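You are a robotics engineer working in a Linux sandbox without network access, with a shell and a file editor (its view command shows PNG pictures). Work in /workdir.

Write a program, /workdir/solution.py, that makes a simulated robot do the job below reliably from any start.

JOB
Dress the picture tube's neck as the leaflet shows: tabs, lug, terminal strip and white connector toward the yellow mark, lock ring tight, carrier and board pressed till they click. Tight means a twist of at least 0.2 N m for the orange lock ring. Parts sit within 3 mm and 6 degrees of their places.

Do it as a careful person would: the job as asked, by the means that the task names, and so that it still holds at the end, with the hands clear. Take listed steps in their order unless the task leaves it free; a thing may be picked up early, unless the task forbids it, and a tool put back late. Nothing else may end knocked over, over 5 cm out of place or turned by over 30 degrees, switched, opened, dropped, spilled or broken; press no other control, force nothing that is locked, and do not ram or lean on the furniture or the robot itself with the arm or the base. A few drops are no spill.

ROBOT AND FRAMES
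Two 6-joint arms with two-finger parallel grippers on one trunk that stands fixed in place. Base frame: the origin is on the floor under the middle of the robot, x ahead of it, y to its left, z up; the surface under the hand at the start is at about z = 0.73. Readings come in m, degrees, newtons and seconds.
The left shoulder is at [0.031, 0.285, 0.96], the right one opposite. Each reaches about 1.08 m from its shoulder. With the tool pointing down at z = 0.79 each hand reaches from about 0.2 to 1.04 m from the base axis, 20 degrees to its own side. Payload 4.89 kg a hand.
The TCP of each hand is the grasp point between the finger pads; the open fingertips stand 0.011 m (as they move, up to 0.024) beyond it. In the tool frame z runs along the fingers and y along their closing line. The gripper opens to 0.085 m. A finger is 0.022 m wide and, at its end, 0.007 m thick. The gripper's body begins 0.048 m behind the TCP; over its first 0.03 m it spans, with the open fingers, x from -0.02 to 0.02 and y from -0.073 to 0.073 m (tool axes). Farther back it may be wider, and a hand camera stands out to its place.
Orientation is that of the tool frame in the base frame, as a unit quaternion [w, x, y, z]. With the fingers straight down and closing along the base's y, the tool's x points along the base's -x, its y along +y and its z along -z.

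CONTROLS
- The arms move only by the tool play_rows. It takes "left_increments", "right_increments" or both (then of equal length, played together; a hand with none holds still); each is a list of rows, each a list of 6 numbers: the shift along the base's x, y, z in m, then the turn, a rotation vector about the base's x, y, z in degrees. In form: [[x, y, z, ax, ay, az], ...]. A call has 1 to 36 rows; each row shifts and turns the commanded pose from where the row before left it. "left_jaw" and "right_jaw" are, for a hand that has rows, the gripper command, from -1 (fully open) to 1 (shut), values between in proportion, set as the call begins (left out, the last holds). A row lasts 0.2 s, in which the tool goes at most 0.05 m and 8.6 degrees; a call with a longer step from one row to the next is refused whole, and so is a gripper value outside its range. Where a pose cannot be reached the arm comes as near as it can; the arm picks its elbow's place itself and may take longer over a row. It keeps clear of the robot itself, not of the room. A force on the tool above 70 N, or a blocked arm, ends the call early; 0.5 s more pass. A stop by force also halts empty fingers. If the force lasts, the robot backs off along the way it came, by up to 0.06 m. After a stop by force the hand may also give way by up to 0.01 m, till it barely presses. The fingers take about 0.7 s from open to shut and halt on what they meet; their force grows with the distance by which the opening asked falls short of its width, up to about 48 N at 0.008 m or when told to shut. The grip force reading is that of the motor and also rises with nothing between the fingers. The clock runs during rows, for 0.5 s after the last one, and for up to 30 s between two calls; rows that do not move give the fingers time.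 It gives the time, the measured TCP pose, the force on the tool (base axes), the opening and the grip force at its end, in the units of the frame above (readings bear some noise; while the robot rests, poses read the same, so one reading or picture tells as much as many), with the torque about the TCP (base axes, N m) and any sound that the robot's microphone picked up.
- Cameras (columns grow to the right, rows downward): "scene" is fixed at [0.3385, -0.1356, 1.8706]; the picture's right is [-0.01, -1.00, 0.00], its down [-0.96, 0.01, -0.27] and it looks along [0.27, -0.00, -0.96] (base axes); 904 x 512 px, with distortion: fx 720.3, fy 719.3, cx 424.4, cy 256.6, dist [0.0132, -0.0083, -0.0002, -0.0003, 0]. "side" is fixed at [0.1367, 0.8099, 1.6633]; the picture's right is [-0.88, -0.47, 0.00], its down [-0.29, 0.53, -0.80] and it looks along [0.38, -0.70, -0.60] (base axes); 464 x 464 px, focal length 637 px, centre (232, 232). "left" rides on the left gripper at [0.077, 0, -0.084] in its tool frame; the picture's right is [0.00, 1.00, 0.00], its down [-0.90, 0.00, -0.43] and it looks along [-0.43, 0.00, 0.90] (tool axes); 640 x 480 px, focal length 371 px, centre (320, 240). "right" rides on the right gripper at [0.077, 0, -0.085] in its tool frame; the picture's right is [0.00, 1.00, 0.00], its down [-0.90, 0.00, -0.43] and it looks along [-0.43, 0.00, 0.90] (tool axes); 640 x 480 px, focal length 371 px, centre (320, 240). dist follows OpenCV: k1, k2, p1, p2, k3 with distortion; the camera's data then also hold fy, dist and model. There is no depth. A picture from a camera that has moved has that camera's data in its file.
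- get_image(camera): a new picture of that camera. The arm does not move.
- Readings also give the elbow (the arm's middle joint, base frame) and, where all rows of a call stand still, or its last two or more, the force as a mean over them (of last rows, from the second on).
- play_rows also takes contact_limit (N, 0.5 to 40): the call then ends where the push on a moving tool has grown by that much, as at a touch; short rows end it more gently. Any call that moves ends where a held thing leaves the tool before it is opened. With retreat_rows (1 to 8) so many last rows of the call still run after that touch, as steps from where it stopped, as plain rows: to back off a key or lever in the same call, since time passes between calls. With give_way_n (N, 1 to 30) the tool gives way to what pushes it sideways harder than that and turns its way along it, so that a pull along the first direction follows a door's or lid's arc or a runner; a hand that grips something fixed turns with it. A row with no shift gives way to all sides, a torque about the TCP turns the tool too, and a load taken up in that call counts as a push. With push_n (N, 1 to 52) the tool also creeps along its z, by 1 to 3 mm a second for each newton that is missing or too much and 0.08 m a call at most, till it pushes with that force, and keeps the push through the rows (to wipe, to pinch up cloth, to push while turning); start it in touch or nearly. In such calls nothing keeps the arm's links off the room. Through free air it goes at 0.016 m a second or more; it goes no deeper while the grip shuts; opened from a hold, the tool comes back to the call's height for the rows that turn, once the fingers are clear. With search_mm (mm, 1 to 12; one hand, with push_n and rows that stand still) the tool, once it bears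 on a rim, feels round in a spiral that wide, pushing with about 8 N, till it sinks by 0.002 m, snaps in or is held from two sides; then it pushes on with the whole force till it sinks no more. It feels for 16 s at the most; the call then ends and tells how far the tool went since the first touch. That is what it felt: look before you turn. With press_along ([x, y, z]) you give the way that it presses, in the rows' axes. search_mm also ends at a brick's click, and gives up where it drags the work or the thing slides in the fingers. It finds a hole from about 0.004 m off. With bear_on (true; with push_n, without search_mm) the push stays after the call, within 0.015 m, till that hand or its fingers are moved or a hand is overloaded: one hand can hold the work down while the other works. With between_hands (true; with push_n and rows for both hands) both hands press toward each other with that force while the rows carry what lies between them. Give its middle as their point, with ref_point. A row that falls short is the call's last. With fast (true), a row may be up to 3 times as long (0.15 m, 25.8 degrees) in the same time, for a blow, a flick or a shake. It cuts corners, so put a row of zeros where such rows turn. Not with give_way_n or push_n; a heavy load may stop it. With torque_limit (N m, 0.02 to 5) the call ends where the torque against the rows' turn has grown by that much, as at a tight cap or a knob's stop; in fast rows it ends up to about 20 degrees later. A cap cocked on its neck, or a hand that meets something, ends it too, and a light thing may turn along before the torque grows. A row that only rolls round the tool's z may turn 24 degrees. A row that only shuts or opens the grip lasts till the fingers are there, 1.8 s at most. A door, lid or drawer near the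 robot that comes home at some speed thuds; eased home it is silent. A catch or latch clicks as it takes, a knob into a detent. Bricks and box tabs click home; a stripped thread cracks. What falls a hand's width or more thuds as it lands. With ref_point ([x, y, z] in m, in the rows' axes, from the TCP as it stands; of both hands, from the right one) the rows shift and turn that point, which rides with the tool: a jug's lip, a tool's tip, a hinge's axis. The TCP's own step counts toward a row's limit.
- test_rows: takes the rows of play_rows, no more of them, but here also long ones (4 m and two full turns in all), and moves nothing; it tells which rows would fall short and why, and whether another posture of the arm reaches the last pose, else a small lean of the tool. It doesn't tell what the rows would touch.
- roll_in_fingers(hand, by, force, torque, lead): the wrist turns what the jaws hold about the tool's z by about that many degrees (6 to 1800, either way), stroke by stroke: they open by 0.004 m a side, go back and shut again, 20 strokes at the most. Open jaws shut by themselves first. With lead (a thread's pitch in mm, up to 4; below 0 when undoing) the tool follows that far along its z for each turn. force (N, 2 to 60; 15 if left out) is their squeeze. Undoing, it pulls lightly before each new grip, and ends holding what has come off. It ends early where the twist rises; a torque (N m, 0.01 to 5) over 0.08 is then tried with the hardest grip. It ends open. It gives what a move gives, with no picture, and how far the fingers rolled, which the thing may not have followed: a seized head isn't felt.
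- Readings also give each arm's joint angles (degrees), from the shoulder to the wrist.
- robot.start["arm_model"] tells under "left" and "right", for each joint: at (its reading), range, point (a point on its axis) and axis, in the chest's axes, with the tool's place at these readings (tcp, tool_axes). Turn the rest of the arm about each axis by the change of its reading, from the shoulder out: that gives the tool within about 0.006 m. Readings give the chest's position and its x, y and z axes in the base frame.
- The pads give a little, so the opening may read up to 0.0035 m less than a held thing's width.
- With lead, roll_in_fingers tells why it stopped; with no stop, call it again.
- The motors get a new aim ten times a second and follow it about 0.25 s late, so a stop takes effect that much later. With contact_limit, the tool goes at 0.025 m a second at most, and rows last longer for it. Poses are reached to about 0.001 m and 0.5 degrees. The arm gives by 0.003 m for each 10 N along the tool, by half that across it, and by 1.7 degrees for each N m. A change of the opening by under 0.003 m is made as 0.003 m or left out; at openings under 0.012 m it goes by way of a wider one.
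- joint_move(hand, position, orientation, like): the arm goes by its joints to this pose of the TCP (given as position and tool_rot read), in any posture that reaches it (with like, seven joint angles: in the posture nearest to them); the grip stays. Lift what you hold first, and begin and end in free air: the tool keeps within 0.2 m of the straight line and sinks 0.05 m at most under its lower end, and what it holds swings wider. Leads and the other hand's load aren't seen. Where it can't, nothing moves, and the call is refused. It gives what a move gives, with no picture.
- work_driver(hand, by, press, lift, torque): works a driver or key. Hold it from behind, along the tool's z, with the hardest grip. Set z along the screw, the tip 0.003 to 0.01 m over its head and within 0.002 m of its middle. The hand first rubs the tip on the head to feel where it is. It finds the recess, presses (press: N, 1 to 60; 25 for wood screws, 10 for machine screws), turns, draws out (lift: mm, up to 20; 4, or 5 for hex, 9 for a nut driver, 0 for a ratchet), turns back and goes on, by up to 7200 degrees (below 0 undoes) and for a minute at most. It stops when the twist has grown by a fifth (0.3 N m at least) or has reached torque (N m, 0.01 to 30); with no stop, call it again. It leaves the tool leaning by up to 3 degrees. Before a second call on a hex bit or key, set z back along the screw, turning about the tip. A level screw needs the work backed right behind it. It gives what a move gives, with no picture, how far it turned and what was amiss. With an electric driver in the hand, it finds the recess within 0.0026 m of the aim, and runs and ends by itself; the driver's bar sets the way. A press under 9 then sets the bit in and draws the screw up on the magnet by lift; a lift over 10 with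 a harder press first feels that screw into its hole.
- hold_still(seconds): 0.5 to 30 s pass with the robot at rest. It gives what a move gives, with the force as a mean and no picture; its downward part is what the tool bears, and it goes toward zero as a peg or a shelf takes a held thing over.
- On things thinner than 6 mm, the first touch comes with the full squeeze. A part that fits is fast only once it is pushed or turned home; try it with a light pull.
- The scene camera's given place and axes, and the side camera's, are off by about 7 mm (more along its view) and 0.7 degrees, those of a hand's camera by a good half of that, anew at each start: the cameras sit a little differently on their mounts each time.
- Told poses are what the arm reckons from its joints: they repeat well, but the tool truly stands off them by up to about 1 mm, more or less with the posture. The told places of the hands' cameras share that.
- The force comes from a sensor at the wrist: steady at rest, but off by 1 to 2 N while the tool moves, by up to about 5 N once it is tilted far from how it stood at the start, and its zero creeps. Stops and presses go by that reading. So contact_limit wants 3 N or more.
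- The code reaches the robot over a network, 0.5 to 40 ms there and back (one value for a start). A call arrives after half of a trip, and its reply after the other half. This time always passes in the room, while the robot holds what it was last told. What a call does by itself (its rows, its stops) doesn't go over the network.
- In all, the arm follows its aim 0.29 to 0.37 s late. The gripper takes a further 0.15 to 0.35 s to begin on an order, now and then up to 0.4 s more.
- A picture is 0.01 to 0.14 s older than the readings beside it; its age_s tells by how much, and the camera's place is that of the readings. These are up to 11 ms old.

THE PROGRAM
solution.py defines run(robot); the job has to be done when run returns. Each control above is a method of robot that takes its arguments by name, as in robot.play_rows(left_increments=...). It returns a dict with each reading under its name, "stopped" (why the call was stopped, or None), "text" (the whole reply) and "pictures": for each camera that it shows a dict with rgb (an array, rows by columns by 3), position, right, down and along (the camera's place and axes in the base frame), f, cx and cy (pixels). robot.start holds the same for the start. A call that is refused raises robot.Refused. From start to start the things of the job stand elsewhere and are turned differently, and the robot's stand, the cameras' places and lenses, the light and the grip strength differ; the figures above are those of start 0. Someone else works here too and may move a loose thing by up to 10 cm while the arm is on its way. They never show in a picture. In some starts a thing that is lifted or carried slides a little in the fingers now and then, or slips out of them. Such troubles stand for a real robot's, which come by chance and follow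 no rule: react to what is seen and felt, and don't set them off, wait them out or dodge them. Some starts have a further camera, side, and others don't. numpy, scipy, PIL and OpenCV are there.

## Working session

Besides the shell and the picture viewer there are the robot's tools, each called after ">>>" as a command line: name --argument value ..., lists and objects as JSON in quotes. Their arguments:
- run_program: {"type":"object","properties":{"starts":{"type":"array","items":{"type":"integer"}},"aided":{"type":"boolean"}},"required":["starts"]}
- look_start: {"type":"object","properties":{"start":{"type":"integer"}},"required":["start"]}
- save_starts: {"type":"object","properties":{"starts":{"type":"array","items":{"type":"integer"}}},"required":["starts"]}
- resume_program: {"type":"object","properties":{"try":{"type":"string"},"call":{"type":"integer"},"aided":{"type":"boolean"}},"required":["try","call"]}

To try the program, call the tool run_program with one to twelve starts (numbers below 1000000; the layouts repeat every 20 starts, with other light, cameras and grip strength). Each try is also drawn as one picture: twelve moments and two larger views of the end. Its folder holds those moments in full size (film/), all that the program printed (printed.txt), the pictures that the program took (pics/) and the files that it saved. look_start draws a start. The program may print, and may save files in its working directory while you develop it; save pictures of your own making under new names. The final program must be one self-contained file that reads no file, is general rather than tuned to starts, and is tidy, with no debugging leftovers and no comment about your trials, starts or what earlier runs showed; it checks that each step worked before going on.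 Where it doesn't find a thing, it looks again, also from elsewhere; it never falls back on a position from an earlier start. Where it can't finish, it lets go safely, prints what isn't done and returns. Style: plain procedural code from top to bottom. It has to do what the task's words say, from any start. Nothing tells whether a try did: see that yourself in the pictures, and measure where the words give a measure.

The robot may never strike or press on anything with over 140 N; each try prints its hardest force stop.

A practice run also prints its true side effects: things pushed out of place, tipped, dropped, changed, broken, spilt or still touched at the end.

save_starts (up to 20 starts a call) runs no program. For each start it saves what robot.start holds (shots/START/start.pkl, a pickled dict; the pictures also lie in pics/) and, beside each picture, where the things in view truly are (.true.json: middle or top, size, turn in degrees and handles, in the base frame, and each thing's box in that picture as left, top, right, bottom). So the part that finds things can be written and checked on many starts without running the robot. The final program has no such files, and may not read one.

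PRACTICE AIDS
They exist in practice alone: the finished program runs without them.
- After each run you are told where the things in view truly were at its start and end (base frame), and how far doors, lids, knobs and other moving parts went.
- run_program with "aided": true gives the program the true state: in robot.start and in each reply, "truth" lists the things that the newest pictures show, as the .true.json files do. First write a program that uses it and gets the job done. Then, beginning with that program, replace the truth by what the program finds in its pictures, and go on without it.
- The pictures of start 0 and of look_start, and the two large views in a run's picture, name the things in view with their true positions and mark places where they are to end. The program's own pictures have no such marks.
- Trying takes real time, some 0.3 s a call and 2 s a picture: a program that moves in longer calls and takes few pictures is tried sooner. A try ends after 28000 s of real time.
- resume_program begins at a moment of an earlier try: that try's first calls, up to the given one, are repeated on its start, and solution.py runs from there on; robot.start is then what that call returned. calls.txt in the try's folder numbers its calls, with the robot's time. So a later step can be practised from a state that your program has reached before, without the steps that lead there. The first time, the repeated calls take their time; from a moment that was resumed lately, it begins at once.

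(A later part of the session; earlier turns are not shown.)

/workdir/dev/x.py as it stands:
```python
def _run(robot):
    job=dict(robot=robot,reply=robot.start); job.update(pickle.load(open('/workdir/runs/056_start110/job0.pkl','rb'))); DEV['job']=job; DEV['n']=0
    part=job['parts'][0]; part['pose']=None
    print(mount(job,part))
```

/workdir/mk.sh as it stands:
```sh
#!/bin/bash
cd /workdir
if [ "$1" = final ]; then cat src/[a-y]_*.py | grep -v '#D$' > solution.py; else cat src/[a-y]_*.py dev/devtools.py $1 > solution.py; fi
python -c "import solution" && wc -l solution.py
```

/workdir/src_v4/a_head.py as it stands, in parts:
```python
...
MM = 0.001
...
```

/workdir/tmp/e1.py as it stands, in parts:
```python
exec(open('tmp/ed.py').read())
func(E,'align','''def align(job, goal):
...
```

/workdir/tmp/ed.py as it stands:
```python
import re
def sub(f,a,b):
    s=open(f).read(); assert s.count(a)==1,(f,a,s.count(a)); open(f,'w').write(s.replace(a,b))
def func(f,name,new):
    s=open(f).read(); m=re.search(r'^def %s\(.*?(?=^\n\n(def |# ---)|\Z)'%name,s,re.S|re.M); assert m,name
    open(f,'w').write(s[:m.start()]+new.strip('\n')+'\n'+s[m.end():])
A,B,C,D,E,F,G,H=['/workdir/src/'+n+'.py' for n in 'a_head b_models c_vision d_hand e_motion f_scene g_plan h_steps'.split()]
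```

```bash
cd /workdir; cat src/h_steps.py
```

```text
# ---------------------------------------------------------------- looking round

def park(job):
    """Moves the working hand well away from the bench's things."""
    front, right = job['bench'][0]
    rest = (front - 0.1, job['bench'][1, 1] + 0.25) if job['hand'] == 'left' else (front, right + FOREARM + 0.03)
    move(job, raised(tcp(job), 1.0))
    move(job, tool((*rest, 1.12)), opening=WIDE)


def use_hand(job, hand):
    if job['hand'] != hand:
        park(job)
        job['hand'] = hand


def tour(job, centre, stations):
    """A shot from each station, given by its offset from a centre, its height and the hand's angles."""
    shots = []
    move(job, raised(tcp(job), stations[0][2]))
    for x, y, height, *angles in stations:
        move(job, tool((centre[0] + x, centre[1] + y, height), *angles), opening=WIDE)
        shots.append(shoot(job))
    return shots


def overview(job, again):
    """Six shots that together show the whole bench; when looking again, from other sides."""
    breadth = np.ptp(job['bench'][:, 1])
    right, middle, left = FOREARM + 0.028, breadth / 2 + 0.05, breadth - 0.13
    stations = [(0.1, right, 1.04, 0, -5), (0.22, right, 1.06), (0.22, middle, 1.06),
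                (0.18, left, 1.04), (0.09, left, 1.04, 0, -5), (0.08, middle, 1.04, 0, -5)]
    if again:
        stations = [(0.1, right + 0.03, 1.02, 90), (0.28, right + 0.03, 1.06, 90), (0.18, middle, 1.04, 90),
                    (0.24, left, 1.06, -90), (0.08, left, 1.02, -90), (0.14, middle, 1.04, -90)]
    return tour(job, job['bench'][0], stations)


def look_for_bench(job):
    """Notes where the bench is, turning the hands round where they stand till it shows. Returns the pictures."""
    pictures = []
    for yaw in (None, 90, -90):
        for hand in ('right', 'left'):
            job['hand'] = hand
            if yaw is not None:
                move(job, tool(tcp(job)[:3, 3], yaw))
            pictures.append(look(job))
        job['bench'] = find_bench(pictures)
        if job['bench'] is not None:
            break
    return pictures


def survey(job):
    """Calibrates the right camera and finds the bench, the tube, the leaflet and the parts. Tells whether it could."""
    first = look_for_bench(job)
    if job['bench'] is None:
        return False
    use_hand(job, 'right')
    for again in (False, True):
        shots = overview(job, again)
        tube = find_tube([develop(job, shot) for shot in shots] + first)
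        if tube is None:
            continue
        shots += tour(job, tube[:2, 3], [(0, 0, 0.98, 0, 25), (0, 0, 0.98, 0, -15, 20), (0, 0, 0.98, 0, 0, -20),
                                         (0, 0, 0.96, 120), (0, 0, 0.96, 0), (0, 0, 0.96, -120)])
        if not calibrate(job, shots):
            continue
        pictures = [develop(job, shot) for shot in shots]
        tube = refine(SHAPES['stand'], tube, pictures[5:], [3 * MM, 3 * MM, MM, 0, 0, 2], reach=8 * MM)[0]
        job['tube'] = refine(SHAPES['neck'], tube, pictures[9:], [0.5 * MM, 0.5 * MM, 0.5 * MM, 0, 0, 0], reach=MM)[0]
        bench = find_bench(pictures[:6])
        if bench is None or belief(SHAPES['neck'], job['tube'], pictures[9:]) < FOUND * 0.7:
            continue
        job['bench'] = bench
        job['leaflet'] = find_leaflet(job, pictures[:6])
        job['woodwork'] = find_woodwork(job, pictures[:6])
        find_loose(job, pictures[:6])
        job['pegs'] = [part['pose'][:2, 3] for part in loose(job) if part['pose'][2, 3] > TABLE + 0.017]
        print('tube', job['tube'][:3, 3].round(4), ((job['tube'] - tube)[:3, 3] / MM).round(1), round(yaw_of(job['tube']), 1), 'leaflet', job['leaflet'][:2, 3].round(3), job['bench'].round(3).ravel(), round(belief(SHAPES['stand'], tube, pictures[5:]), 2), round(belief(SHAPES['neck'], job['tube'], pictures[9:]), 2))  #D
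        return True
    return False


def vacant(job, pose):
    """Whether a place is taken neither by a known loose part nor by the neck."""
    places = [part['pose'] for part in loose(job) if part['name'] != 'coil'] + [job['tube']]
    return all(np.linalg.norm(pose[:2, 3] - place[:2, 3]) > 0.025 for place in places)


def righted(name):
    return OVERTURNED.get(name, name)


def find_loose(job, pictures):
    """Notes where the parts that are not yet on the tube lie, and which way up, as far as the pictures show
    them. Returns the names and poses of the doubtful sightings that are left over."""
    waiting = job['parts'][job['done']:]
    for part in waiting:
        part.update(name=righted(part['name']), pose=None)
    names = [name for name in SHAPES if any(part['name'] == righted(name) for part in waiting)]
    seen = [(score, name, pose) for name in names for pose, score in find_parts(job, name, pictures)]
    seen.sort(key=lambda each: -each[0])
    for score, name, pose in seen:
        missing = [part for part in waiting if part['name'] == righted(name) and part['pose'] is None]
        if missing and score > FOUND and vacant(job, pose):
            missing[-1].update(name=name, pose=pose)    # of two like parts, the one that is due next counts as missing
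            missing[-1]['score'] = score  #D
    print('  loose', [(part['name'], None if part['pose'] is None else round(float(part['score']), 2)) for part in waiting if part['pose'] is None or part['score'] < .36 or part['name'] in OVERTURNED])  #D
    return [(name, pose) for score, name, pose in seen if score > FOUND / 2 and vacant(job, pose)]


def inspect(job, part, yaw=0.0):
    """Measures a part's pose from two sides at close range. Tells whether it still lies there."""
    shape = SHAPES[part['name']]
    height = 0.15 if part['name'] == 'coil' else 0.05 + max(solid['high'] for solid in shape)
    pictures = []
    for yaws in (sorted(yaw + np.array([-110, 110, -80, 80, -55, 55]), key=abs), yaw + np.array([0, -20, 20, -40, 40])):
        pose = vantage(job, part['pose'][:3, 3] + height * UP, yaws, WIDE)
        if pose is not None and travel(job, pose, WIDE):
            pictures.append(look(job))
    if not pictures:
        return False
    depth, tilt = 2 * MM * (len(pictures) > 1), LEANS[part['name']] / 2
    pose = refine(shape, part['pose'], pictures, [2 * MM, 2 * MM, depth, tilt, tilt, 2], reach=4 * MM)[0]
    if not tilt:
        pose = best_turn(shape, pose, pictures, range(0, 360, 90 if part['name'] == 'board' else 12))
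    part['pose'] = refine(shape, pose, pictures, [0.2 * MM, 0.2 * MM, 0, 0, 0, 1], reach=0.5 * MM)[0]
    print('  inspect', part['name'], job['hand'], err(part, part['pose']), [round(belief(shape, part['pose'], [p]), 2) for p in pictures], [(p['tool'][2, 3].round(3).item(), round(tool_yaw(p['tool']))) for p in pictures])  #D
    return belief(shape, part['pose'], pictures) > FOUND and belief(shape, part['pose'], pictures[-1:]) > FOUND / 2


def tube_views(job):
    return [develop(job, shot) for shot in tour(job, job['tube'][:2, 3], [(0, 0, 0.96, 70), (0, 0, 0.96, -70)])]


def on_neck(job, pose):
    return np.linalg.norm(pose[:2, 3] - job['tube'][:2, 3]) < 0.012


def neck_in(job, pose):
    """The neck as a solid in a part's frame: it hides the far side of a part that sits on it."""
    return [ring('glass', 11.5, np.inf, -50, (job['tube'][2, 3] + NECK - 0.012 - pose[2, 3]) / MM)]


def fit_on_neck(job, shape, starts, pictures, span):
    """The best fit from several poses at the neck, each turned by up to so many degrees, and the belief in it."""
    fits = []
    for start in starts:
        pose = best_turn(shape, start, pictures, range(-span, span + 1, 12), neck_in(job, start))
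        fits.append(refine(shape, pose, pictures, [0.4 * MM, 0.4 * MM, 0, 0, 0, 1], neck_in(job, pose), 0.5 * MM))
    pose = best(fits)[0]
    return pose, belief(shape, pose, pictures, neck_in(job, pose))


def fit_askew(job, name, pictures):
    """The best fit of a part that has caught on the neck at a slant, and the belief in it."""
    body = body_of(SHAPES[name])
    middle = max(solid['high'] for solid in body) / 2 * UP
    starts = [job['tube'] @ frame(height * UP + middle, (*lean, 0)) @ frame(-middle)
              for height in (RIMS[name] + 0.003, NECK - 0.012) for lean in product((-20, 0, 20), repeat=2)]
    pose = best(refine(body, start, pictures, [3 * MM, 3 * MM, 3 * MM, 6, 6, 20], neck_in(job, start), 4 * MM)
                for start in starts)[0]
    pose, score = fit_on_neck(job, SHAPES[name], [pose], pictures, 180)
    return pose, 0.8 * score * on_neck(job, pose)      # with so much freedom, a fit has to be better to count


def find_on_tube(job, part):
    """Looks whether a lost part has fallen over the neck, and notes its pose if so."""
    name, pictures = part['name'], tube_views(job)
    starts = [job['tube'] @ frame(height * UP) for height in np.arange(part['seat'], NECK + 0.002, 0.003)]
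    if name == 'coil':
        pose, score = best(fit_part(name, start, pictures, 2 * MM) for start in starts[:10:2])
    else:
        pose, score = best([fit_on_neck(job, SHAPES[name], starts, pictures, 180), fit_askew(job, name, pictures)])
    print('  on tube', name, round(score, 2), err(part, pose))  #D
    part['pose'] = pose if score > FOUND and pose[2, 3] > starts[0][2, 3] - 0.004 else None
    return part['pose'] is not None


def search(job, part):
    """Looks for a part over the whole bench, on the tube, and at doubtful spots from close by."""
    use_hand(job, 'right')
    wanted = righted(part['name'])
    for again in (False, True):
        doubtful = find_loose(job, [develop(job, shot) for shot in overview(job, again)])
        if part['pose'] is not None or (not again and find_on_tube(job, part)):
            return True
        for name, pose in [each for each in doubtful if righted(each[0]) == wanted][:3]:
            part.update(name=name, pose=pose)
            map_obstacles(job, part)
            if inspect(job, part):
                return True
        part.update(name=wanted, pose=None)
    return False


# ---------------------------------------------------------------- picking up

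def holding(job, part):
    return abs(reading(job, 'gripper_width') - part['width']) < 0.005


def underside(job, part):
    return (tcp(job) @ part['hold'])[2, 3]


def close_on(job, part, goal, opening):
    """Lowers the open hand onto a part, grips it and notes how it sits in the hand. Tells whether it holds it."""
    set_jaws(job, opening)
    align(job, goal)
    glide(job, (goal - tcp(job))[:3, 3] * UP, contact_limit=6)
    print('  take', part['name'], 'yaw', round(tool_yaw(goal)), 'lean', round(180 - lean_of(goal)), 'off', ((tcp(job) - goal)[:3, 3] / MM).round(1), job['reply']['stopped'] or '')  #D
    if tcp(job)[2, 3] - goal[2, 3] > 2.5 * MM:
        return False
    hold = np.linalg.inv(tcp(job)) @ part['pose']
    part['hold'] = hold if part['name'] == 'coil' else shifted(hold, (0, -hold[1, 3], 0))
    set_jaws(job, 0)
    if part['name'] in OVERTURNED or not holding(job, part): print('  gripped', reading(job, 'gripper_width'), reading(job, 'force'), look(job)['n'])  #D
    return holding(job, part)


def withdraw(job, opening, rise=0.05):
    set_jaws(job, opening)
    glide(job, rise * UP, 0.02)


def take(job, part, to_seat):
    """Measures a part on the bench, grips it and lifts it a little. Tells whether it holds it."""
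    plan = plan_grip(job, part, to_seat)
    if not inspect(job, part, 0.0 if plan is None else tool_yaw(part['pose'] @ plan['grip'])):
        part['pose'] = None
        return False
    plan = plan_grip(job, part, to_seat)
    if plan is None:
        return False
    goal = part['pose'] @ plan['grip']
    above = shifted(goal, 0.03 * UP)
    print('  plan cost', round(plan['cost'] - 5 * goal[0, 3], 2), plan['opening'], plan['grip'][:3, 3].round(3))  #D
    if clearance(job, path(tcp(job), above, 0.01), swept_balls(job, plan['opening'])) > 0.004:
        arrived = not move(job, above, 0.02, plan['opening'])
    else:
        arrived = travel(job, above, plan['opening'])
    part.update(goal=plan['seat'], width=plan['width'])
    if arrived and close_on(job, part, goal, plan['opening']) and not glide(job, 0.025 * UP) and holding(job, part):
        return True
    withdraw(job, plan['opening'])
    part['missed'].append(tool_yaw(goal))
    part['pose'] = None
    return False


def take_on_neck(job, part):
    """Grips a part that is on the neck but not yet as it should be. Low down, the hand leans to clear the tip."""
    width, tips = GRIPS[part['name']][0], max(GRIPS[part['name']][1], 1.5 * MM)
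    low = part['pose'][2, 3] + tips + overhang(width) + PALM < job['tube'][2, 3] + NECK
    options = [tool(tips * UP, 180 + turn, 28 * low) @ frame((-0.009 * low, 0, -overhang(width)))
               for turn in ((0, -90, 90) if part['name'] == 'board' else (0, -50, 50))]
    grip = min(options, key=lambda option: abs(tool_yaw(part['pose'] @ option)))
    goal = part['pose'] @ grip
    part.update(goal=seats(job, part, grip)[0], width=width)
    move(job, raised(tcp(job), 0.98))
    move(job, raised(goal, 0.98))
    if close_on(job, part, goal, width + 0.02):
        glide(job, 4 * MM * UP, 0.001, contact_limit=4)
        return True
    let_go(job, part)
    part['pose'] = None
    return False


def free_place(job, part):
    """A pose on the bare bench near the tube at which the working hand can set its part down."""
    grip = np.linalg.inv(part['hold'])
    size = np.linalg.norm(surface(SHAPES[part['name']], np.eye(4))[:, :2], axis=1).max()
    places = PLAN[::5, ::5].reshape(-1, 2)
    places = places[on_bench(job, places, size)]
    room = np.min([tree.query(np.c_[places, np.full(len(places), TABLE + 0.01)])[0] for tree, _ in job['obstacles']], 0)
    ideal = job['tube'][:2, 3] + [-0.12, 0.1]
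    for place in sorted(places[room > size + 0.004], key=lambda place: np.linalg.norm(place - ideal))[:40]:
        for turn in sorted(range(-150, 181, 30), key=abs):
            pose = upright((*place, TABLE + min(RESTS[part['name']])), yaw_of(job['tube']) + turn)
            goal = pose @ grip
            if (YAWS[0] < tool_yaw(goal) < YAWS[1] and clearance(job, column(goal), hand_balls(0.064)) > 0.003
                    and reachable(job, [goal])):
                return pose
    return part['pose']


def set_down(job, part):
    """Lowers the held part onto a free place and lets go of it."""
    travel(job, shifted(free_place(job, part), 0.015 * UP) @ np.linalg.inv(part['hold']), load=part)
    part['pose'] = None
    if holding(job, part):
        glide(job, (TABLE - 0.003 - underside(job, part)) * UP, 0.003, contact_limit=4)
        part['pose'] = tcp(job) @ part['hold']
    withdraw(job, part['width'] + 0.012)
    part['hold'] = None


def easiest(job, poses):
    """Of the poses that the hand can reach, the one that is nearest to its usual posture."""
    poses = sorted(poses, key=lambda pose: pose[2, 2] + abs(tool_yaw(pose)) / 150)
    return next((pose for pose in poses if reachable(job, [pose])), poses[0])


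def turn_over(job, part):
< truncated lines 309-415 >
...rn True


# ---------------------------------------------------------------- the parts on the neck

def compare(job, part, pose, span, depth=3):
    """Compares a part at the neck with its expected pose in a new picture, searching so many degrees to either
    side and mm downward. Returns how far it is turned, how much lower it is, and the belief that it is there."""
    starts = [shifted(pose, -drop * MM * UP) for drop in range(-1, depth + 1, 2)]
    seen, score = fit_on_neck(job, SHAPES[part['name']], starts, [look(job)], span)
    turn = wrap(yaw_of(seen) - yaw_of(pose)) * is_keyed(part)
    print('  turn', part['name'], round(turn, 1), 'seen', ((seen - pose)[:3, 3] / MM).round(1), 'belief', round(score, 2), 'err', err(part, pose @ upright((0, 0, 0), turn)))  #D
    return turn, pose[2, 3] - seen[2, 3], score


def note_slide(job, part):
    """Looks whether the held part has slid down in the fingers, and allows for it."""
    _, drop, score = compare(job, part, tcp(job) @ part['hold'], 48, 11)
    if score > FOUND and drop > 4 * MM:
        part['hold'] = part['hold'] @ frame(-drop * UP)
        print('  SLID', drop)  #D


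def correct_turn(job, part, span):
    """Turns the held part about its own axis till it points the way of its seat."""
    if not is_keyed(part) or part['name'] == 'board':       # the flat fingers keep the board true
        return
    for _ in range(3):
        turn, _, score = compare(job, part, tcp(job) @ part['hold'], span)
        if score < FOUND / 2:
            return
        part['hold'] = part['hold'] @ upright((0, 0, 0), turn)
        pose = tcp(job) @ part['hold']
        miss = wrap(yaw_of(part['goal']) - yaw_of(pose))
        if abs(miss) < 1.2:
            return
        angles = np.linspace(0, miss, 2 + int(abs(miss) / 6))
        play(job, rows_along([turned(tcp(job), angle * UP, pose[:3, 3]) for angle in angles]) + [STILL])


def thread_on(job, part, bottom):
    """Lowers the held part over the neck till its underside is at a height. Where it catches on its rim, it
    backs off and tries a little to the side; past the rim, the neck guides it. Tells whether it got there."""
    rim = job['tube'][2, 3] + RIMS[part['name']]
    past = max(rim - 0.004, bottom + 0.002)
    offsets = [apply(upright((0, 0, 0), 360 * step / count), (radius * MM, 0, 0))
               for radius, count in ((0, 2), (0.7, 6), (0, 1), (1.3, 8), (2, 8)) for step in range(count)]
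    for offset in offsets:
        if underside(job, part) < past or not holding(job, part):
            break
        above = shifted(raised(part['goal'], rim + 0.004), offset) @ np.linalg.inv(part['hold'])
        if move(job, above, 0.005, contact_limit=6):
            print('  EARLY', part['name'], round(underside(job, part) - rim, 4), reading(job, 'force'))  #D
            glide(job, 0.004 * UP)
            continue
        align(job, above)
        glide(job, (max(rim - 0.008, bottom) - underside(job, part)) * UP, 0.002, contact_limit=4)
        if underside(job, part) > past: print('  SNAG', part['name'], round(underside(job, part) - rim, 4), (offset / MM).round(1), ((tcp(job) - above)[:2, 3] / MM).round(1), reading(job, 'force'), DEV['n'])  #D
    for _ in range(6):
        if not bottom + MM < underside(job, part) < past:
            break
        if job['reply']['stopped'] and part['name'] in FLAT_RINGS:
            align(job, part['goal'] @ np.linalg.inv(part['hold']))
        glide(job, (bottom - underside(job, part)) * UP, 0.004, contact_limit=7)
        if job['reply']['stopped']: print('  DRAG', part['name'], round(underside(job, part) - bottom, 4), reading(job, 'force'))  #D
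    return underside(job, part) < bottom + 0.003 and holding(job, part)


def put_on(job, part):
    """Carries the held part to the neck and lowers it to its seat. Tells whether it got there."""
    seat, top = part['goal'], job['tube'][2, 3] + NECK
    if on_neck(job, tcp(job) @ part['hold']):
        move(job, raised(seat, underside(job, part)) @ np.linalg.inv(part['hold']), contact_limit=15)
    elif travel(job, raised(seat, top + 0.02) @ np.linalg.inv(part['hold']), load=part) and holding(job, part):
        note_slide(job, part)
        correct_turn(job, part, 48)
    else:
        return False
    # The palm has to stay over the neck, and the fingers that hold a spacer over the wider ring beneath it.
    lowest = max(top - PALM - (tcp(job)[2, 3] - underside(job, part)),
                 seat[2, 3] + (0.003 if part['name'] == 'spacer' else -0.002))
    if not thread_on(job, part, max(seat[2, 3] + (0.008 if part['name'] == 'lock' else 0.005), lowest)):
        return False
    correct_turn(job, part, 12)
    proud = 0.011 if part['name'] in ('carrier', 'lock', 'board') else 0.003    # those have yet to be made fast
    for limit in (3.5, 12, 12):     # the firmer pushes lay a ring flat that has tipped in the fingers
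        glide(job, (lowest - underside(job, part)) * UP, 0.002, contact_limit=limit)
        print('  down', part['name'], round((underside(job, part) - seat[2, 3]) / MM, 1), reading(job, 'force'))  #D
        if underside(job, part) < max(lowest, seat[2, 3]) + proud:
            return holding(job, part)
    return False


def let_go(job, part):
    withdraw(job, WIDE, job['tube'][2, 3] + NECK + 0.05 - tcp(job)[2, 3])
    part['hold'] = None


def press(job, most):
    """Pushes down step by step till a click is heard, the force is reached or the fingers slide, then eases off."""
    clicks, rest, floor, pushed = job['clicks'], min(reading(job, 'force')[2], 0), tcp(job)[2, 3] - 0.01, 0
    while (job['clicks'] == clicks and reading(job, 'force')[2] - rest < most
           and pushed < most * MM and tcp(job)[2, 3] > floor):
        if glide(job, -1.5 * MM * UP):
            return
        pushed += 1.5 * MM
    print('  press', job['clicks'] - clicks, reading(job, 'force'), round(pushed, 4), 'sank', round(floor + .01 - tcp(job)[2, 3], 4))  #D
    while reading(job, 'force')[2] > 4 and pushed > 0:
        ease = MM + 0.3 * MM * reading(job, 'force')[2]
        glide(job, ease * UP)
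        pushed -= ease


def press_on_top(job, part, most):
    """Lets go of a part and presses on it with the fingertips: on the board's middle, or to both sides of the neck."""
    opening = 0 if part['name'] == 'board' else 0.031
    height = underside(job, part) + 0.03 + overhang(opening)
    goal = tool((*job['tube'][:2, 3], height), wrap(yaw_of(job['tube']) + 90, 180))
    let_go(job, part)
    move(job, raised(goal, tcp(job)[2, 3]))
    move(job, goal, 0.015)
    set_jaws(job, opening)
    align(job, goal)
    glide(job, -0.03 * UP, 0.003, contact_limit=3.5)
    press(job, most)
    glide(job, 3 * MM * UP)
    move(job, goal, 0.02)
    move(job, tool(goal[:3, 3], wrap(yaw_of(job['tube']) + 180)), opening=WIDE)


# ---------------------------------------------------------------- the tabs and the lock ring

def tab_turns(job):
    """How far the tab of each magnet ring on the neck stands counter-clockwise from the mark, in a new picture."""
    picture, turns = look(job), []
    angles = np.arange(-45, 45.1, 0.25)
    arc = np.c_[np.cos(np.radians(angles)), np.sin(np.radians(angles)), 0 * angles]
    for part in job['parts'][:job['done'] + 1]:
        if part['name'] in MAGNETS:
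            ends = [radius * arc + (part['seat'] + 0.0025) * UP for radius in np.linspace(0.0315, 0.033, 4)]
            pixels = project(picture, apply(job['tube'], ends)).astype(np.float32)
            seen = cv2.remap(likeness(picture, part['name']), pixels, None, cv2.INTER_LINEAR).mean(0)
            near = np.abs(angles - angles[np.convolve(seen, np.ones(53), 'same').argmax()]) < 10
            turns.append(np.average(angles[near], weights=seen[near]) if seen[near].mean() > 0.1 else np.nan)
    print('  tabs', np.round(turns, 1), 'yaw', round(tool_yaw(tcp(job))), stack())  #D
    return np.array(turns)


def over_tabs(job, height):
    return tool(apply(job['tube'], (0.038, 0, height)), wrap(yaw_of(job['tube']) + 180))


def tabs_true(job, tolerance):
    """Whether the tabs point at the mark, as seen from the front by the empty hand."""
    move(job, over_tabs(job, NECK + 0.045), opening=WIDE)
    move(job, over_tabs(job, NECK - 0.01), 0.02)
    turns = tab_turns(job)
    move(job, over_tabs(job, NECK + 0.045))
    return np.all(np.abs(turns) < tolerance)


def comb_tabs(job):
    """Lines the tabs of the loose rings up toward the mark by closing the fingers on them from both sides."""
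    goal = over_tabs(job, dict(STEPS)['red'] + overhang(0))
    move(job, over_tabs(job, NECK + 0.045), opening=0.03)
    set_jaws(job, 0.03)
    align(job, goal)
    if not glide(job, (goal - tcp(job))[:3, 3] * UP, 0.005, contact_limit=4):
        align(job, goal)
        for opening in (0.024, 0.018, 0.013, 0.0085, 0.02):
            set_jaws(job, opening)
            print('  comb', reading(job, 'gripper_width'), reading(job, 'force'))  #D
    move(job, over_tabs(job, NECK + 0.045), 0.02)


def regrip_lock(job, part, yaw):
    """Takes a new hold on the lock ring, from above or from the last hold. Tells whether the fingers found it."""
    goal = tool(apply(job['tube'], (part['seat'] + 0.0045 + overhang(GRIPS['lock'][0])) * UP), yaw)
    set_jaws(job, GRIPS['lock'][0] + 0.012)
    move(job, raised(goal, tcp(job)[2, 3]))
    move(job, goal, 0.015)
    align(job, goal)
    set_jaws(job, 0)
    return holding(job, part)


def screw(job, part, angle, **limits):
    """One stroke of the lock ring along its thread, clockwise if the angle is negative. Tells why it stopped early."""
    if not regrip_lock(job, part, YAWS[1] if angle < 0 else YAWS[0]):
        return 'missed'
    glide(job, -0.6 * MM * UP)
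    before = tool_yaw(tcp(job))
    stopped = twist(job, angle, 8, PITCH, **limits)
    part['screwed'] += before - tool_yaw(tcp(job))
    print('  stroke', round(part['screwed']), stopped is not None, reading(job, 'force'), DEV['n'])  #D
    return stopped


def trim_tabs(job, aim):
    """Turns the whole stack by the gripped lock ring till the tabs stand at an angle. Turned this slowly, the
    carrier follows round the neck and the lock ring stays as tight as it is."""
    for _ in range(3):
        turns = tab_turns(job)
        miss = aim - np.nanmedian([*turns, turns[-1], aim])
        if abs(miss) < 1.2:
            return
        twist(job, miss, 0.7)


def tighten(job, part):
    """Runs the lock ring down its thread and tightens it. Only short, brisk strokes build up the twist, as
    the carrier yields to a slow one. Tells whether the ring is tight with the tabs toward the mark."""
    part['threaded'] = True
    for _ in range(12):
        if job['clicks'] < 1 or part['screwed'] > 2500:     # a carrier that is out of its catch only spins along
            break
        stopped = screw(job, part, YAWS[0] - YAWS[1], torque_limit=0.08)
        if stopped == 'missed':
            break
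        if not stopped:
            continue
        if part['screwed'] < 700:       # it binds before it can be down, so it sits askew
            screw(job, part, min(part['screwed'] + 60, YAWS[1] - YAWS[0]))
            continue
        regrip_lock(job, part, wrap(yaw_of(job['tube']) + 195))
        for _ in range(6):
            trim_tabs(job, 2.0)
            if 'torque' in str(twist(job, -16, 16, torque_limit=TIGHT)):
                trim_tabs(job, 0.0)
                let_go(job, part)
                if job['clicks'] > 0 and tabs_true(job, 4.5):
                    return True
                screw(job, part, 120)
                let_go(job, part)
                comb_tabs(job)
                break
    let_go(job, part)
    return False


# ---------------------------------------------------------------- the job

def dress(job, part):
    """Seats the held part on the neck, makes it fast, lets go and checks it. Tells whether all is as it should be."""
    name = part['name']
    clicks = sum(other['name'] in ('carrier', 'board') for other in job['parts'][:job['done'] + 1])
    if not put_on(job, part):
        return False
    if name == 'lock':
        return tighten(job, part)
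    if job['clicks'] < clicks:
        press(job, 55 if name == 'carrier' else 20)
    if job['clicks'] < clicks:
        press_on_top(job, part, 58)
    set_jaws(job, WIDE)
    turn, _, score = compare(job, part, part['goal'], 12)
    let_go(job, part)
    part['pose'] = part['goal'] @ upright((0, 0, 0), turn) if score > FOUND / 2 else None
    if job['clicks'] < clicks or score < FOUND / 2 or abs(turn) > 4.5:
        return False
    if name in ('spacer', 'green', 'blue') and not tabs_true(job, 2.5):
        comb_tabs(job)
        tabs_true(job, 2.5)  #D
    return True


def put_aside(job, part):
    """Empties the hand after a failed step. A part that sticks on the neck is left there, as lifting it might
    pull others off. Like a part that has slipped out of the fingers, it then has to be looked for."""
    if part['hold'] is None:
        return
    rim = job['tube'][2, 3] + RIMS.get(part['name'], 0)
    if not holding(job, part):
        part.update(pose=None, hold=None)
    elif on_neck(job, tcp(job) @ part['hold']) and underside(job, part) < rim - 0.004:
        if part['name'] in FLAT_RINGS:
            press_on_top(job, part, 20)     # a wedged ring comes free when its high side is pressed
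        let_go(job, part)
        part['pose'] = None
    else:
        set_down(job, part)


def mount(job, part):
    """Fetches a part and seats it. Whenever a step fails, it starts over from wherever the part is then."""
    for _ in range(8):
        if part['pose'] is None and not search(job, part):
            return False
        map_obstacles(job, part)
        if part['name'] != 'coil':
            seated = fetch(job, part) and dress(job, part)
        elif on_neck(job, part['pose']) and plan_grip(job, part, True) is None:
            seated = centre_coil(job, part)
        else:
            seated = fetch(job, part) and lay_coil(job, part) and centre_coil(job, part)
        if seated or part['threaded']:      # lifting a threaded lock ring would pull the carrier off
            return seated
        put_aside(job, part)
    return False


def run(robot):
    parts = [dict(name=name, seat=seat, pose=None, hold=None, missed=[], threaded=False, screwed=0.0)
             for name, seat in STEPS]
    job = dict(robot=robot, reply=robot.start, hand='right', cameras={}, bench=None, parts=parts, done=0, clicks=0)
    try:
        if survey(job):
            while job['done'] < len(STEPS) and mount(job, job['parts'][job['done']]):
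                job['done'] += 1
    except robot.Refused as refusal:
        print('A move was refused:', refusal)
        put_aside(job, job['parts'][job['done']])
    if job['bench'] is not None:
        park(job)
    undone = [name for name, _ in STEPS[job['done']:]]
    print('Not fitted as the leaflet shows: ' + ', '.join(undone) if undone else 'Done.')
```

```bash
cd /workdir; sed -n 305,420p src/h_steps.py
```

```text
    return next((pose for pose in poses if reachable(job, [pose])), poses[0])


def turn_over(job, part):
    """Holds an overturned part out to the other hand, which takes it from the opposite side. The hand
    that holds the part in the end becomes the working hand."""
    holder, other = ('right', 'left') if job['hand'] == 'right' else ('left', 'right')
    offered = upright(MEETING, 40) @ frame(turn=(0, -90 if holder == 'right' else 90, 0))
    offers = [offered @ upright((0, 0, 0), turn) @ np.linalg.inv(part['hold']) for turn in range(0, 360, 15)]
    move(job, raised(tcp(job), MEETING[2]), 0.025)
    move(job, easiest(job, offers))
    if holding(job, part):
        pose = tcp(job) @ part['hold'] @ frame(turn=(180, 0, 0))
        width, *depths = GRIPS[righted(part['name'])]
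        job['hand'] = other
        goal = easiest(job, [pose @ tool((np.mean(depths) + overhang(width)) * UP, turn) for turn in range(0, 360, 90)])
        move(job, goal @ frame(-0.1 * UP), opening=width + 0.016)
        move(job, goal, 0.005, contact_limit=4)
        set_jaws(job, 0)
        print('  handover', job['hand'], ((tcp(job) - goal)[:3, 3] / MM).round(1), reading(job, 'gripper_width'), reading(job, 'force'))  #D
        if abs(reading(job, 'gripper_width') - width) < 0.005:
            part.update(name=righted(part['name']), width=width, hold=np.linalg.inv(tcp(job)) @ pose)
            holder, other = other, holder
        job['hand'] = other
        set_jaws(job, WIDE)
        move(job, tcp(job) @ frame(-0.1 * UP), 0.02)
        use_hand(job, holder)
    move(job, tool(MEETING))


def fetch(job, part):
    """Takes a part into the right hand. One that this hand can't take straight to its seat is only brought
    to a better place, by the left hand if need be. Tells whether the right hand holds the part."""
    if on_neck(job, part['pose']) and part['name'] in RIMS:
        return take_on_neck(job, part)
    if part['name'] not in OVERTURNED and plan_grip(job, part, True) is not None:
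        return take(job, part, True)
    if plan_grip(job, part, False) is None and part['pose'][1, 3] > job['tube'][1, 3]:
        use_hand(job, 'left')
        if 'left' not in job['cameras']:
            calibrate(job, tour(job, job['tube'][:2, 3], [
                (-0.06, 0.3, 1.04, 0, -5), (-0.03, 0.2, 1.0, 100), (0, 0.22, 1.0, 0, 25),
                (-0.07, 0.12, 1.02, 0, -10, -20), (-0.04, 0.26, 1.0, 0, 0, 15), (-0.03, 0.2, 1.0, -100),
                (0.04, 0.24, 1.0, 0)]))
    if take(job, part, False):
        if part['name'] in OVERTURNED:
            turn_over(job, part)
        set_down(job, part)
    use_hand(job, 'right')
    return False


# ---------------------------------------------------------------- the coil

def nudge(job, edge, outward, excess):
    """Pushes with the shut fingertips from the excess outside of a point up to that point."""
    for lean in (12, 20, 28):
        for side, half in ((180, 0.011), (90, 0.007), (-90, 0.007), (0, 0.011)):
            yaw = wrap(np.degrees(np.arctan2(outward[1], outward[0])) + side)
            end = turned(tool(edge + half * outward + overhang(0) * UP, yaw), lean * np.cross(UP, outward), edge)
            start = shifted(end, (excess + 0.005) * outward)
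            poses = column(start) + [shifted(end, 0.003 * UP)]
            if YAWS[0] < yaw < YAWS[1] and clearance(job, poses, hand_balls(0)) > 0 and reachable(job, [start]):
                if travel(job, shifted(start, 0.02 * UP), 0):
                    align(job, start)
                    glide(job, (start - tcp(job))[:3, 3] * UP, contact_limit=4)
                    glide(job, (end - start)[:3, 3], 0.002, contact_limit=6)
                    glide(job, 0.006 * outward)
                return


def centre_coil(job, part):
    """Measures how the coil lies on the funnel and nudges it to the middle. With each nudge it settles for a
    little less, though never for less than the job asks. Tells whether the coil lies right."""
    shape = SHAPES['coil']
    points, normals = (np.c_[each, np.zeros(len(each))] for each in outline(shape[0], 0, 0.006))
    for most_shift, most_turn in np.linspace((1.5 * MM, 2.5), (2.4 * MM, 5), 10):
        pictures, neck = tube_views(job), neck_in(job, part['pose'])
        pose = refine(shape, part['pose'], pictures, [3 * MM, 3 * MM, MM, 2, 2, 3], neck, 4 * MM)[0]
        seat = min(seats(job, part, None), key=lambda each: abs(wrap(yaw_of(each) - yaw_of(pose))))
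        print('  coil lies', ((pose - seat)[:3, 3] / MM).round(1), round(wrap(yaw_of(pose) - yaw_of(seat)), 1), round(lean_of(pose), 1), 'belief', round(belief(shape, pose, pictures, neck_in(job, pose)), 2), err(part, pose))  #D
        if belief(shape, pose, pictures, neck) < FOUND * 0.7:
            part['pose'] = None
            return False
        part['pose'], turn = pose, abs(wrap(yaw_of(pose) - yaw_of(seat)))
        if np.linalg.norm((pose - seat)[:2, 3]) < most_shift and turn < most_turn and lean_of(pose) < 3:
            return True
        outward = normals @ seat[:3, :3].T
        excess = np.sum((apply(pose, points) - apply(seat, points)) * outward, 1) * (np.abs(normals).max(1) > 0.99)
        worst = np.flatnonzero(excess > excess.max() - 0.7 * MM)
        worst = worst[outward[worst] @ outward[excess.argmax()] > 0.9]
        way, extra = outward[worst].mean(0), (0.7 + 0.4 * min(turn, 6)) * MM       # a push mostly shifts the coil
        nudge(job, apply(seat, points[worst].mean(0) + 0.004 * UP) - extra * way, way, excess.max() + extra)
    return False


def lay_coil(job, part):
    """Brings the held coil over the neck and lays it on the funnel's shoulder. Tells whether it got there."""
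    seat = part['goal']
    above = raised(seat, job['tube'][2, 3] + NECK + 0.03) @ np.linalg.inv(part['hold'])
    if not travel(job, above, load=part) or not holding(job, part):
        return False
    align(job, above)
    glide(job, (seat[2, 3] - underside(job, part)) * UP, 0.005, contact_limit=3.5)
    print('  coil down', round(underside(job, part) - seat[2, 3], 4), reading(job, 'force'))  #D
    if underside(job, part) - seat[2, 3] > 0.045 or not holding(job, part):
        return False
    glide(job, 0.004 * UP)
    withdraw(job, reading(job, 'gripper_width') + 0.007, 0.17)
    part['pose'], part['hold'] = seat, None
    return True


# ---------------------------------------------------------------- the parts on the neck

def compare(job, part, pose, span, depth=3):
```

```bash
cd /workdir; cat dev/devtools.py; cat tmp/anom.py; cat src/a_head.py
```

```text
# ======== DEV ONLY
import pickle, traceback
DEV=dict(shots=[],tag='',truth=None)
OFF={'band':.0036,'red':.0066,'green':.0066,'blue':.0066}
HT=dict(coil=.01,yoke=.044,band=.008,carrier=.038,red=.005,green=.005,blue=.005,spacer=.005,lock=.01,board=.021)
def tpose(truth,name,near):
    over=name.startswith('overturned'); name=name.split()[-1]; key={'green':'green mag'}.get(name,name)
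    c=[t for t in truth or [] if key in t['name']]
    if not c: return None
    t=min(c,key=lambda t:np.linalg.norm(np.array(t['centre'])-near)); DEV['tilt']=t['tilt']
    return upright(t['centre'],t['yaw']-90)@frame((-OFF.get(name,0),0,-HT[name]/2))
class Spy:
    def __init__(s,r): s.r=r; s.n=0
    def __getattr__(s,k):
        f=getattr(s.r,k)
        if k in('start','Refused'): return f
        def g(**a):
            r=f(**a); s.n+=1; DEV['n']=s.n
            if k=='get_image': DEV['truth']=r.get('truth')
            elif k!='test_rows':
                ex=[l[:100] for l in r['text'].split('\n') if not l.startswith(('left','right','chest','time_s')) and 'as much as was asked' not in l and 'so far' not in l and 'torque grew' not in l and 'snap' not in l]
                if ex: print('   >>',s.n,ex)
            return r
        return g
_shoot=shoot
def shoot(job):
    s=_shoot(job); s['n']=len(DEV['shots'])
    DEV['shots'].append(dict(s,raw=cv2.imencode('.jpg',s['raw'],[cv2.IMWRITE_JPEG_QUALITY,98,cv2.IMWRITE_JPEG_SAMPLING_FACTOR,cv2.IMWRITE_JPEG_SAMPLING_FACTOR_444])[1],truth=DEV['truth'],hand=job['hand'],call=DEV['n'],tag=DEV['tag']+' '+'/'.join(f.name for f in traceback.extract_stack()[-4:-1] if f.name not in('look','main','run','g')))); DEV['job']=job
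    return s
def dump():
    pickle.dump((DEV['shots'],{k:v for k,v in DEV['job'].items() if k in('cameras','tube','leaflet','bench','woodwork','pegs','parts','loose','done')}),open('pics.pkl','wb'))
    print(' '*PAD+'.')
def err(part,pose):
    T=tpose(DEV['truth'],part['name'],pose[:3,3])
    if T is None: return '%s %.1f'%(pose[:3,3].round(4),yaw_of(pose))
    return 'E%s %.1f tilt %.0f/%s'%(((pose-T)[:3,3]*1000).round(1),wrap(yaw_of(pose)-yaw_of(T),180 if part['name']=='coil' else 360)*is_keyed(part),lean_of(pose),DEV['tilt'])
_run=run
def run(robot):
    import time; t=time.time()
    try: _run(Spy(robot))
    except Exception: print(traceback.format_exc())
    finally: print('real',round(time.time()-t),'cpu',round(time.process_time())); dump()
RESUME=None; STOP=99; PAD=0
_mount=mount
def mount(job,part):
    pickle.dump({k:v for k,v in job.items() if k not in('robot','reply','obstacles')},open('job%d.pkl'%job['done'],'wb'))
    import time
    print('STEP',job['done'],part['name'],'call',DEV.get('n'),'t',round(job['reply']['time_s']),'cpu',round(time.process_time()))
    DEV['tag']=part['name']; DEV['job']=job
    if job['done']>=STOP: return False
    return _mount(job,part)
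_survey=survey
def survey(job):
    if RESUME is None: return _survey(job)
    job.update(pickle.load(open('/workdir/runs/'+RESUME,'rb'))); DEV['job']=job; return True
def stack():
    T={k:t for t in DEV['truth'] or [] for k in('red','green mag','blue','carrier','lock') if k in t['name']}
    if len(T)<5 or T['lock']['centre'][2]<.85: return 'TRUE %s'%[int(T[k]['yaw']+90) for k in('red','green mag','blue') if k in T and T[k]['centre'][2]>.85]
    return 'TRUE %s carrier %d rel %d z %.3f'%([int(T[k]['yaw']+90) for k in('red','green mag','blue')],T['carrier']['yaw'],wrap(T['lock']['yaw']-T['carrier']['yaw']),T['lock']['centre'][2])
_align=align
def align(job,goal):
    n=DEV['n']; _align(job,goal); miss=apply(goal - tcp(job), overhang(0) * UP)[:2]/MM
    if np.linalg.norm(miss)>.3: print('  ALIGN',DEV['n']-n,miss.round(2),traceback.extract_stack()[-2].name,DEV['n'])
import sys,re,glob,numpy as np
for f in sorted(glob.glob('/workdir/runs/%s*/printed.txt'%sys.argv[1])):
    L=[l.rstrip() for l in open(f)]; print('==',f.split('/')[-2]); step=''; sn={}; out=[]; seen=set()
    for l in L:
        s=l.strip(); show=False
        if s.startswith('STEP'): step=s.split()[2]; seen=set()
        elif s.startswith(('SNAG','EARLY','DRAG','ALIGN')): k=s[0]+step; sn[k]=sn.get(k,0)+1
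        elif s.startswith('inspect'):
            b=[float(x) for x in re.findall(r'\[([\d., ]+)\] \[\(',s)[0].split(',')]
            m=re.search(r'E\[([^\]]+)\] (\S+)',s); e=np.array(m[1].split(),float) if m else np.zeros(3)
            show=min(b)<.38 or len(b)<2 or np.abs(e[:2]).max()>1.2 or abs(e[2])>1.8 or ('i' in seen and step!='board'); seen.add('i')
        elif s.startswith('turn'):
            b=float(re.search(r'belief (\S+)',s)[1]); m=re.search(r'E\[([^\]]+)\] (\S+)',s)
            show=b<.3 or (m and abs(float(m[2]))>2.2) or abs(float(s.split()[2]))>15
        elif s.startswith('plan cost'): show=float(s.split()[2])>5
        elif s.startswith('take'): show=not s.endswith(']')
        elif s.startswith('down'): show=float(s.split()[2])>dict(yoke=5.5,band=6.5,spacer=4.5,lock=7,board=4,carrier=3.5).get(step,2.5)
        elif s.startswith('press'): show=float(re.search(r'(\S+?) *\]',s)[1])>42
        elif s.startswith('coil down'): show=float(s.split()[2])>.012
        elif s.startswith('coil lies'): sn['coilviews']=sn.get('coilviews',0)+1; show=float(re.search(r'belief (\S+)',s)[1])<.33
        elif s.startswith('stroke'): sn['strokes']=sn.get('strokes',0)+1; sn['deg']=int(s.split()[1])
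        elif s.startswith('tabs'): show='nan' in s or np.abs(np.array(re.search(r'\[([^\]]+)\]',s)[1].split(),float)).max()>5.5
        elif s.startswith('comb'): sn['comb']=round(sn.get('comb',0)+.2,1)
        elif s.startswith('tube'): show=min(map(float,s.split()[-2:]))<.4
        elif s in('loose []','.','','Not done: []','Done.') or s.startswith('real'): pass
        else: show=True
        if show: print('  ',step,'|',s[:int(sys.argv[2]) if len(sys.argv)>2 else 135])
    print('  ',sn)
"""Dress a picture tube's neck: coil, yoke, clamp band, carrier, ring stack, lock ring and neck board.

Poses are 4 x 4 frames in the base frame. A part's frame lies at the middle of its underside, with
its x axis toward the tab, lug, strip or connector. The tube's x axis points at the yellow mark.
"""
from itertools import product

import cv2
import numpy as np
from scipy.optimize import least_squares
from scipy.spatial import cKDTree
from scipy.spatial.transform import Rotation

MM = 0.001
TABLE = 0.73
UP = np.array([0.0, 0.0, 1.0])
STILL = np.zeros(6)
WIDE = 0.085            # full opening of the jaws
WRIST = 0.242           # from the TCP back to the middle of the wrist
PALM = 0.046            # how far a thing may reach up between the fingers, past the TCP
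FOREARM = 0.172         # room that the right forearm needs between the wrist and the bench's edge at the wall
YAWS = (-130, 140)      # the wrist's safe range
MEETING = (0.47, 0.1, 1.12)     # free air over the bench, where the two hands can meet
FOUND = 0.3             # belief from which a part counts as seen


# ---------------------------------------------------------------- frames

def frame(position=(0, 0, 0), turn=(0, 0, 0)):
    """The frame at a position, turned by a rotation vector in degrees."""
    result = np.eye(4)
    result[:3, :3] = Rotation.from_rotvec(turn, degrees=True).as_matrix()
    result[:3, 3] = position
    return result


def upright(position, yaw):
    return frame(position, (0, 0, yaw))


def tool(position, yaw=0.0, tilt=0.0, roll=0.0):
    """A tool pose with the fingers down; at yaw 0 the camera is on the robot's side."""
    return upright(position, yaw) @ frame(turn=(0, -tilt, 0)) @ frame(turn=(roll, 0, 0)) @ frame(turn=(0, 180, 0))


def shifted(pose, shift):
    return frame(shift) @ pose


def turned(pose, turn, pivot):
    return frame(pivot, turn) @ frame(-np.asarray(pivot)) @ pose


def apply(pose, points):
    return np.asarray(points) @ pose[:3, :3].T + pose[:3, 3]


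def wrap(angle, period=360.0):
    return (angle + period / 2) % period - period / 2


def yaw_of(pose):
    return np.degrees(np.arctan2(pose[1, 0], pose[0, 0]))


def tool_yaw(pose):
    return np.degrees(np.arctan2(-pose[0, 1] - pose[1, 0], pose[1, 1] - pose[0, 0]))


def lean_of(pose):
    return np.degrees(np.arccos(np.clip(pose[2, 2], -1, 1)))


def best(fits):
    """Of fits, each a pose followed by its score, the one that scores highest."""
    return max(fits, key=lambda fit: fit[1])


def unit(vectors):
    return vectors / np.linalg.norm(vectors, axis=-1, keepdims=True)
```

```bash
cd /workdir; python - <<'E'
exec(open('tmp/ed.py').read())
sub(H,"(0.7 + 0.4 * min(turn, 6)) * MM","(0.3 + 0.4 * min(turn, 6)) * MM")
E
echo "PAD=3100" > dev/x.py; ./mk.sh dev/x.py
```

```text
1663 solution.py
```

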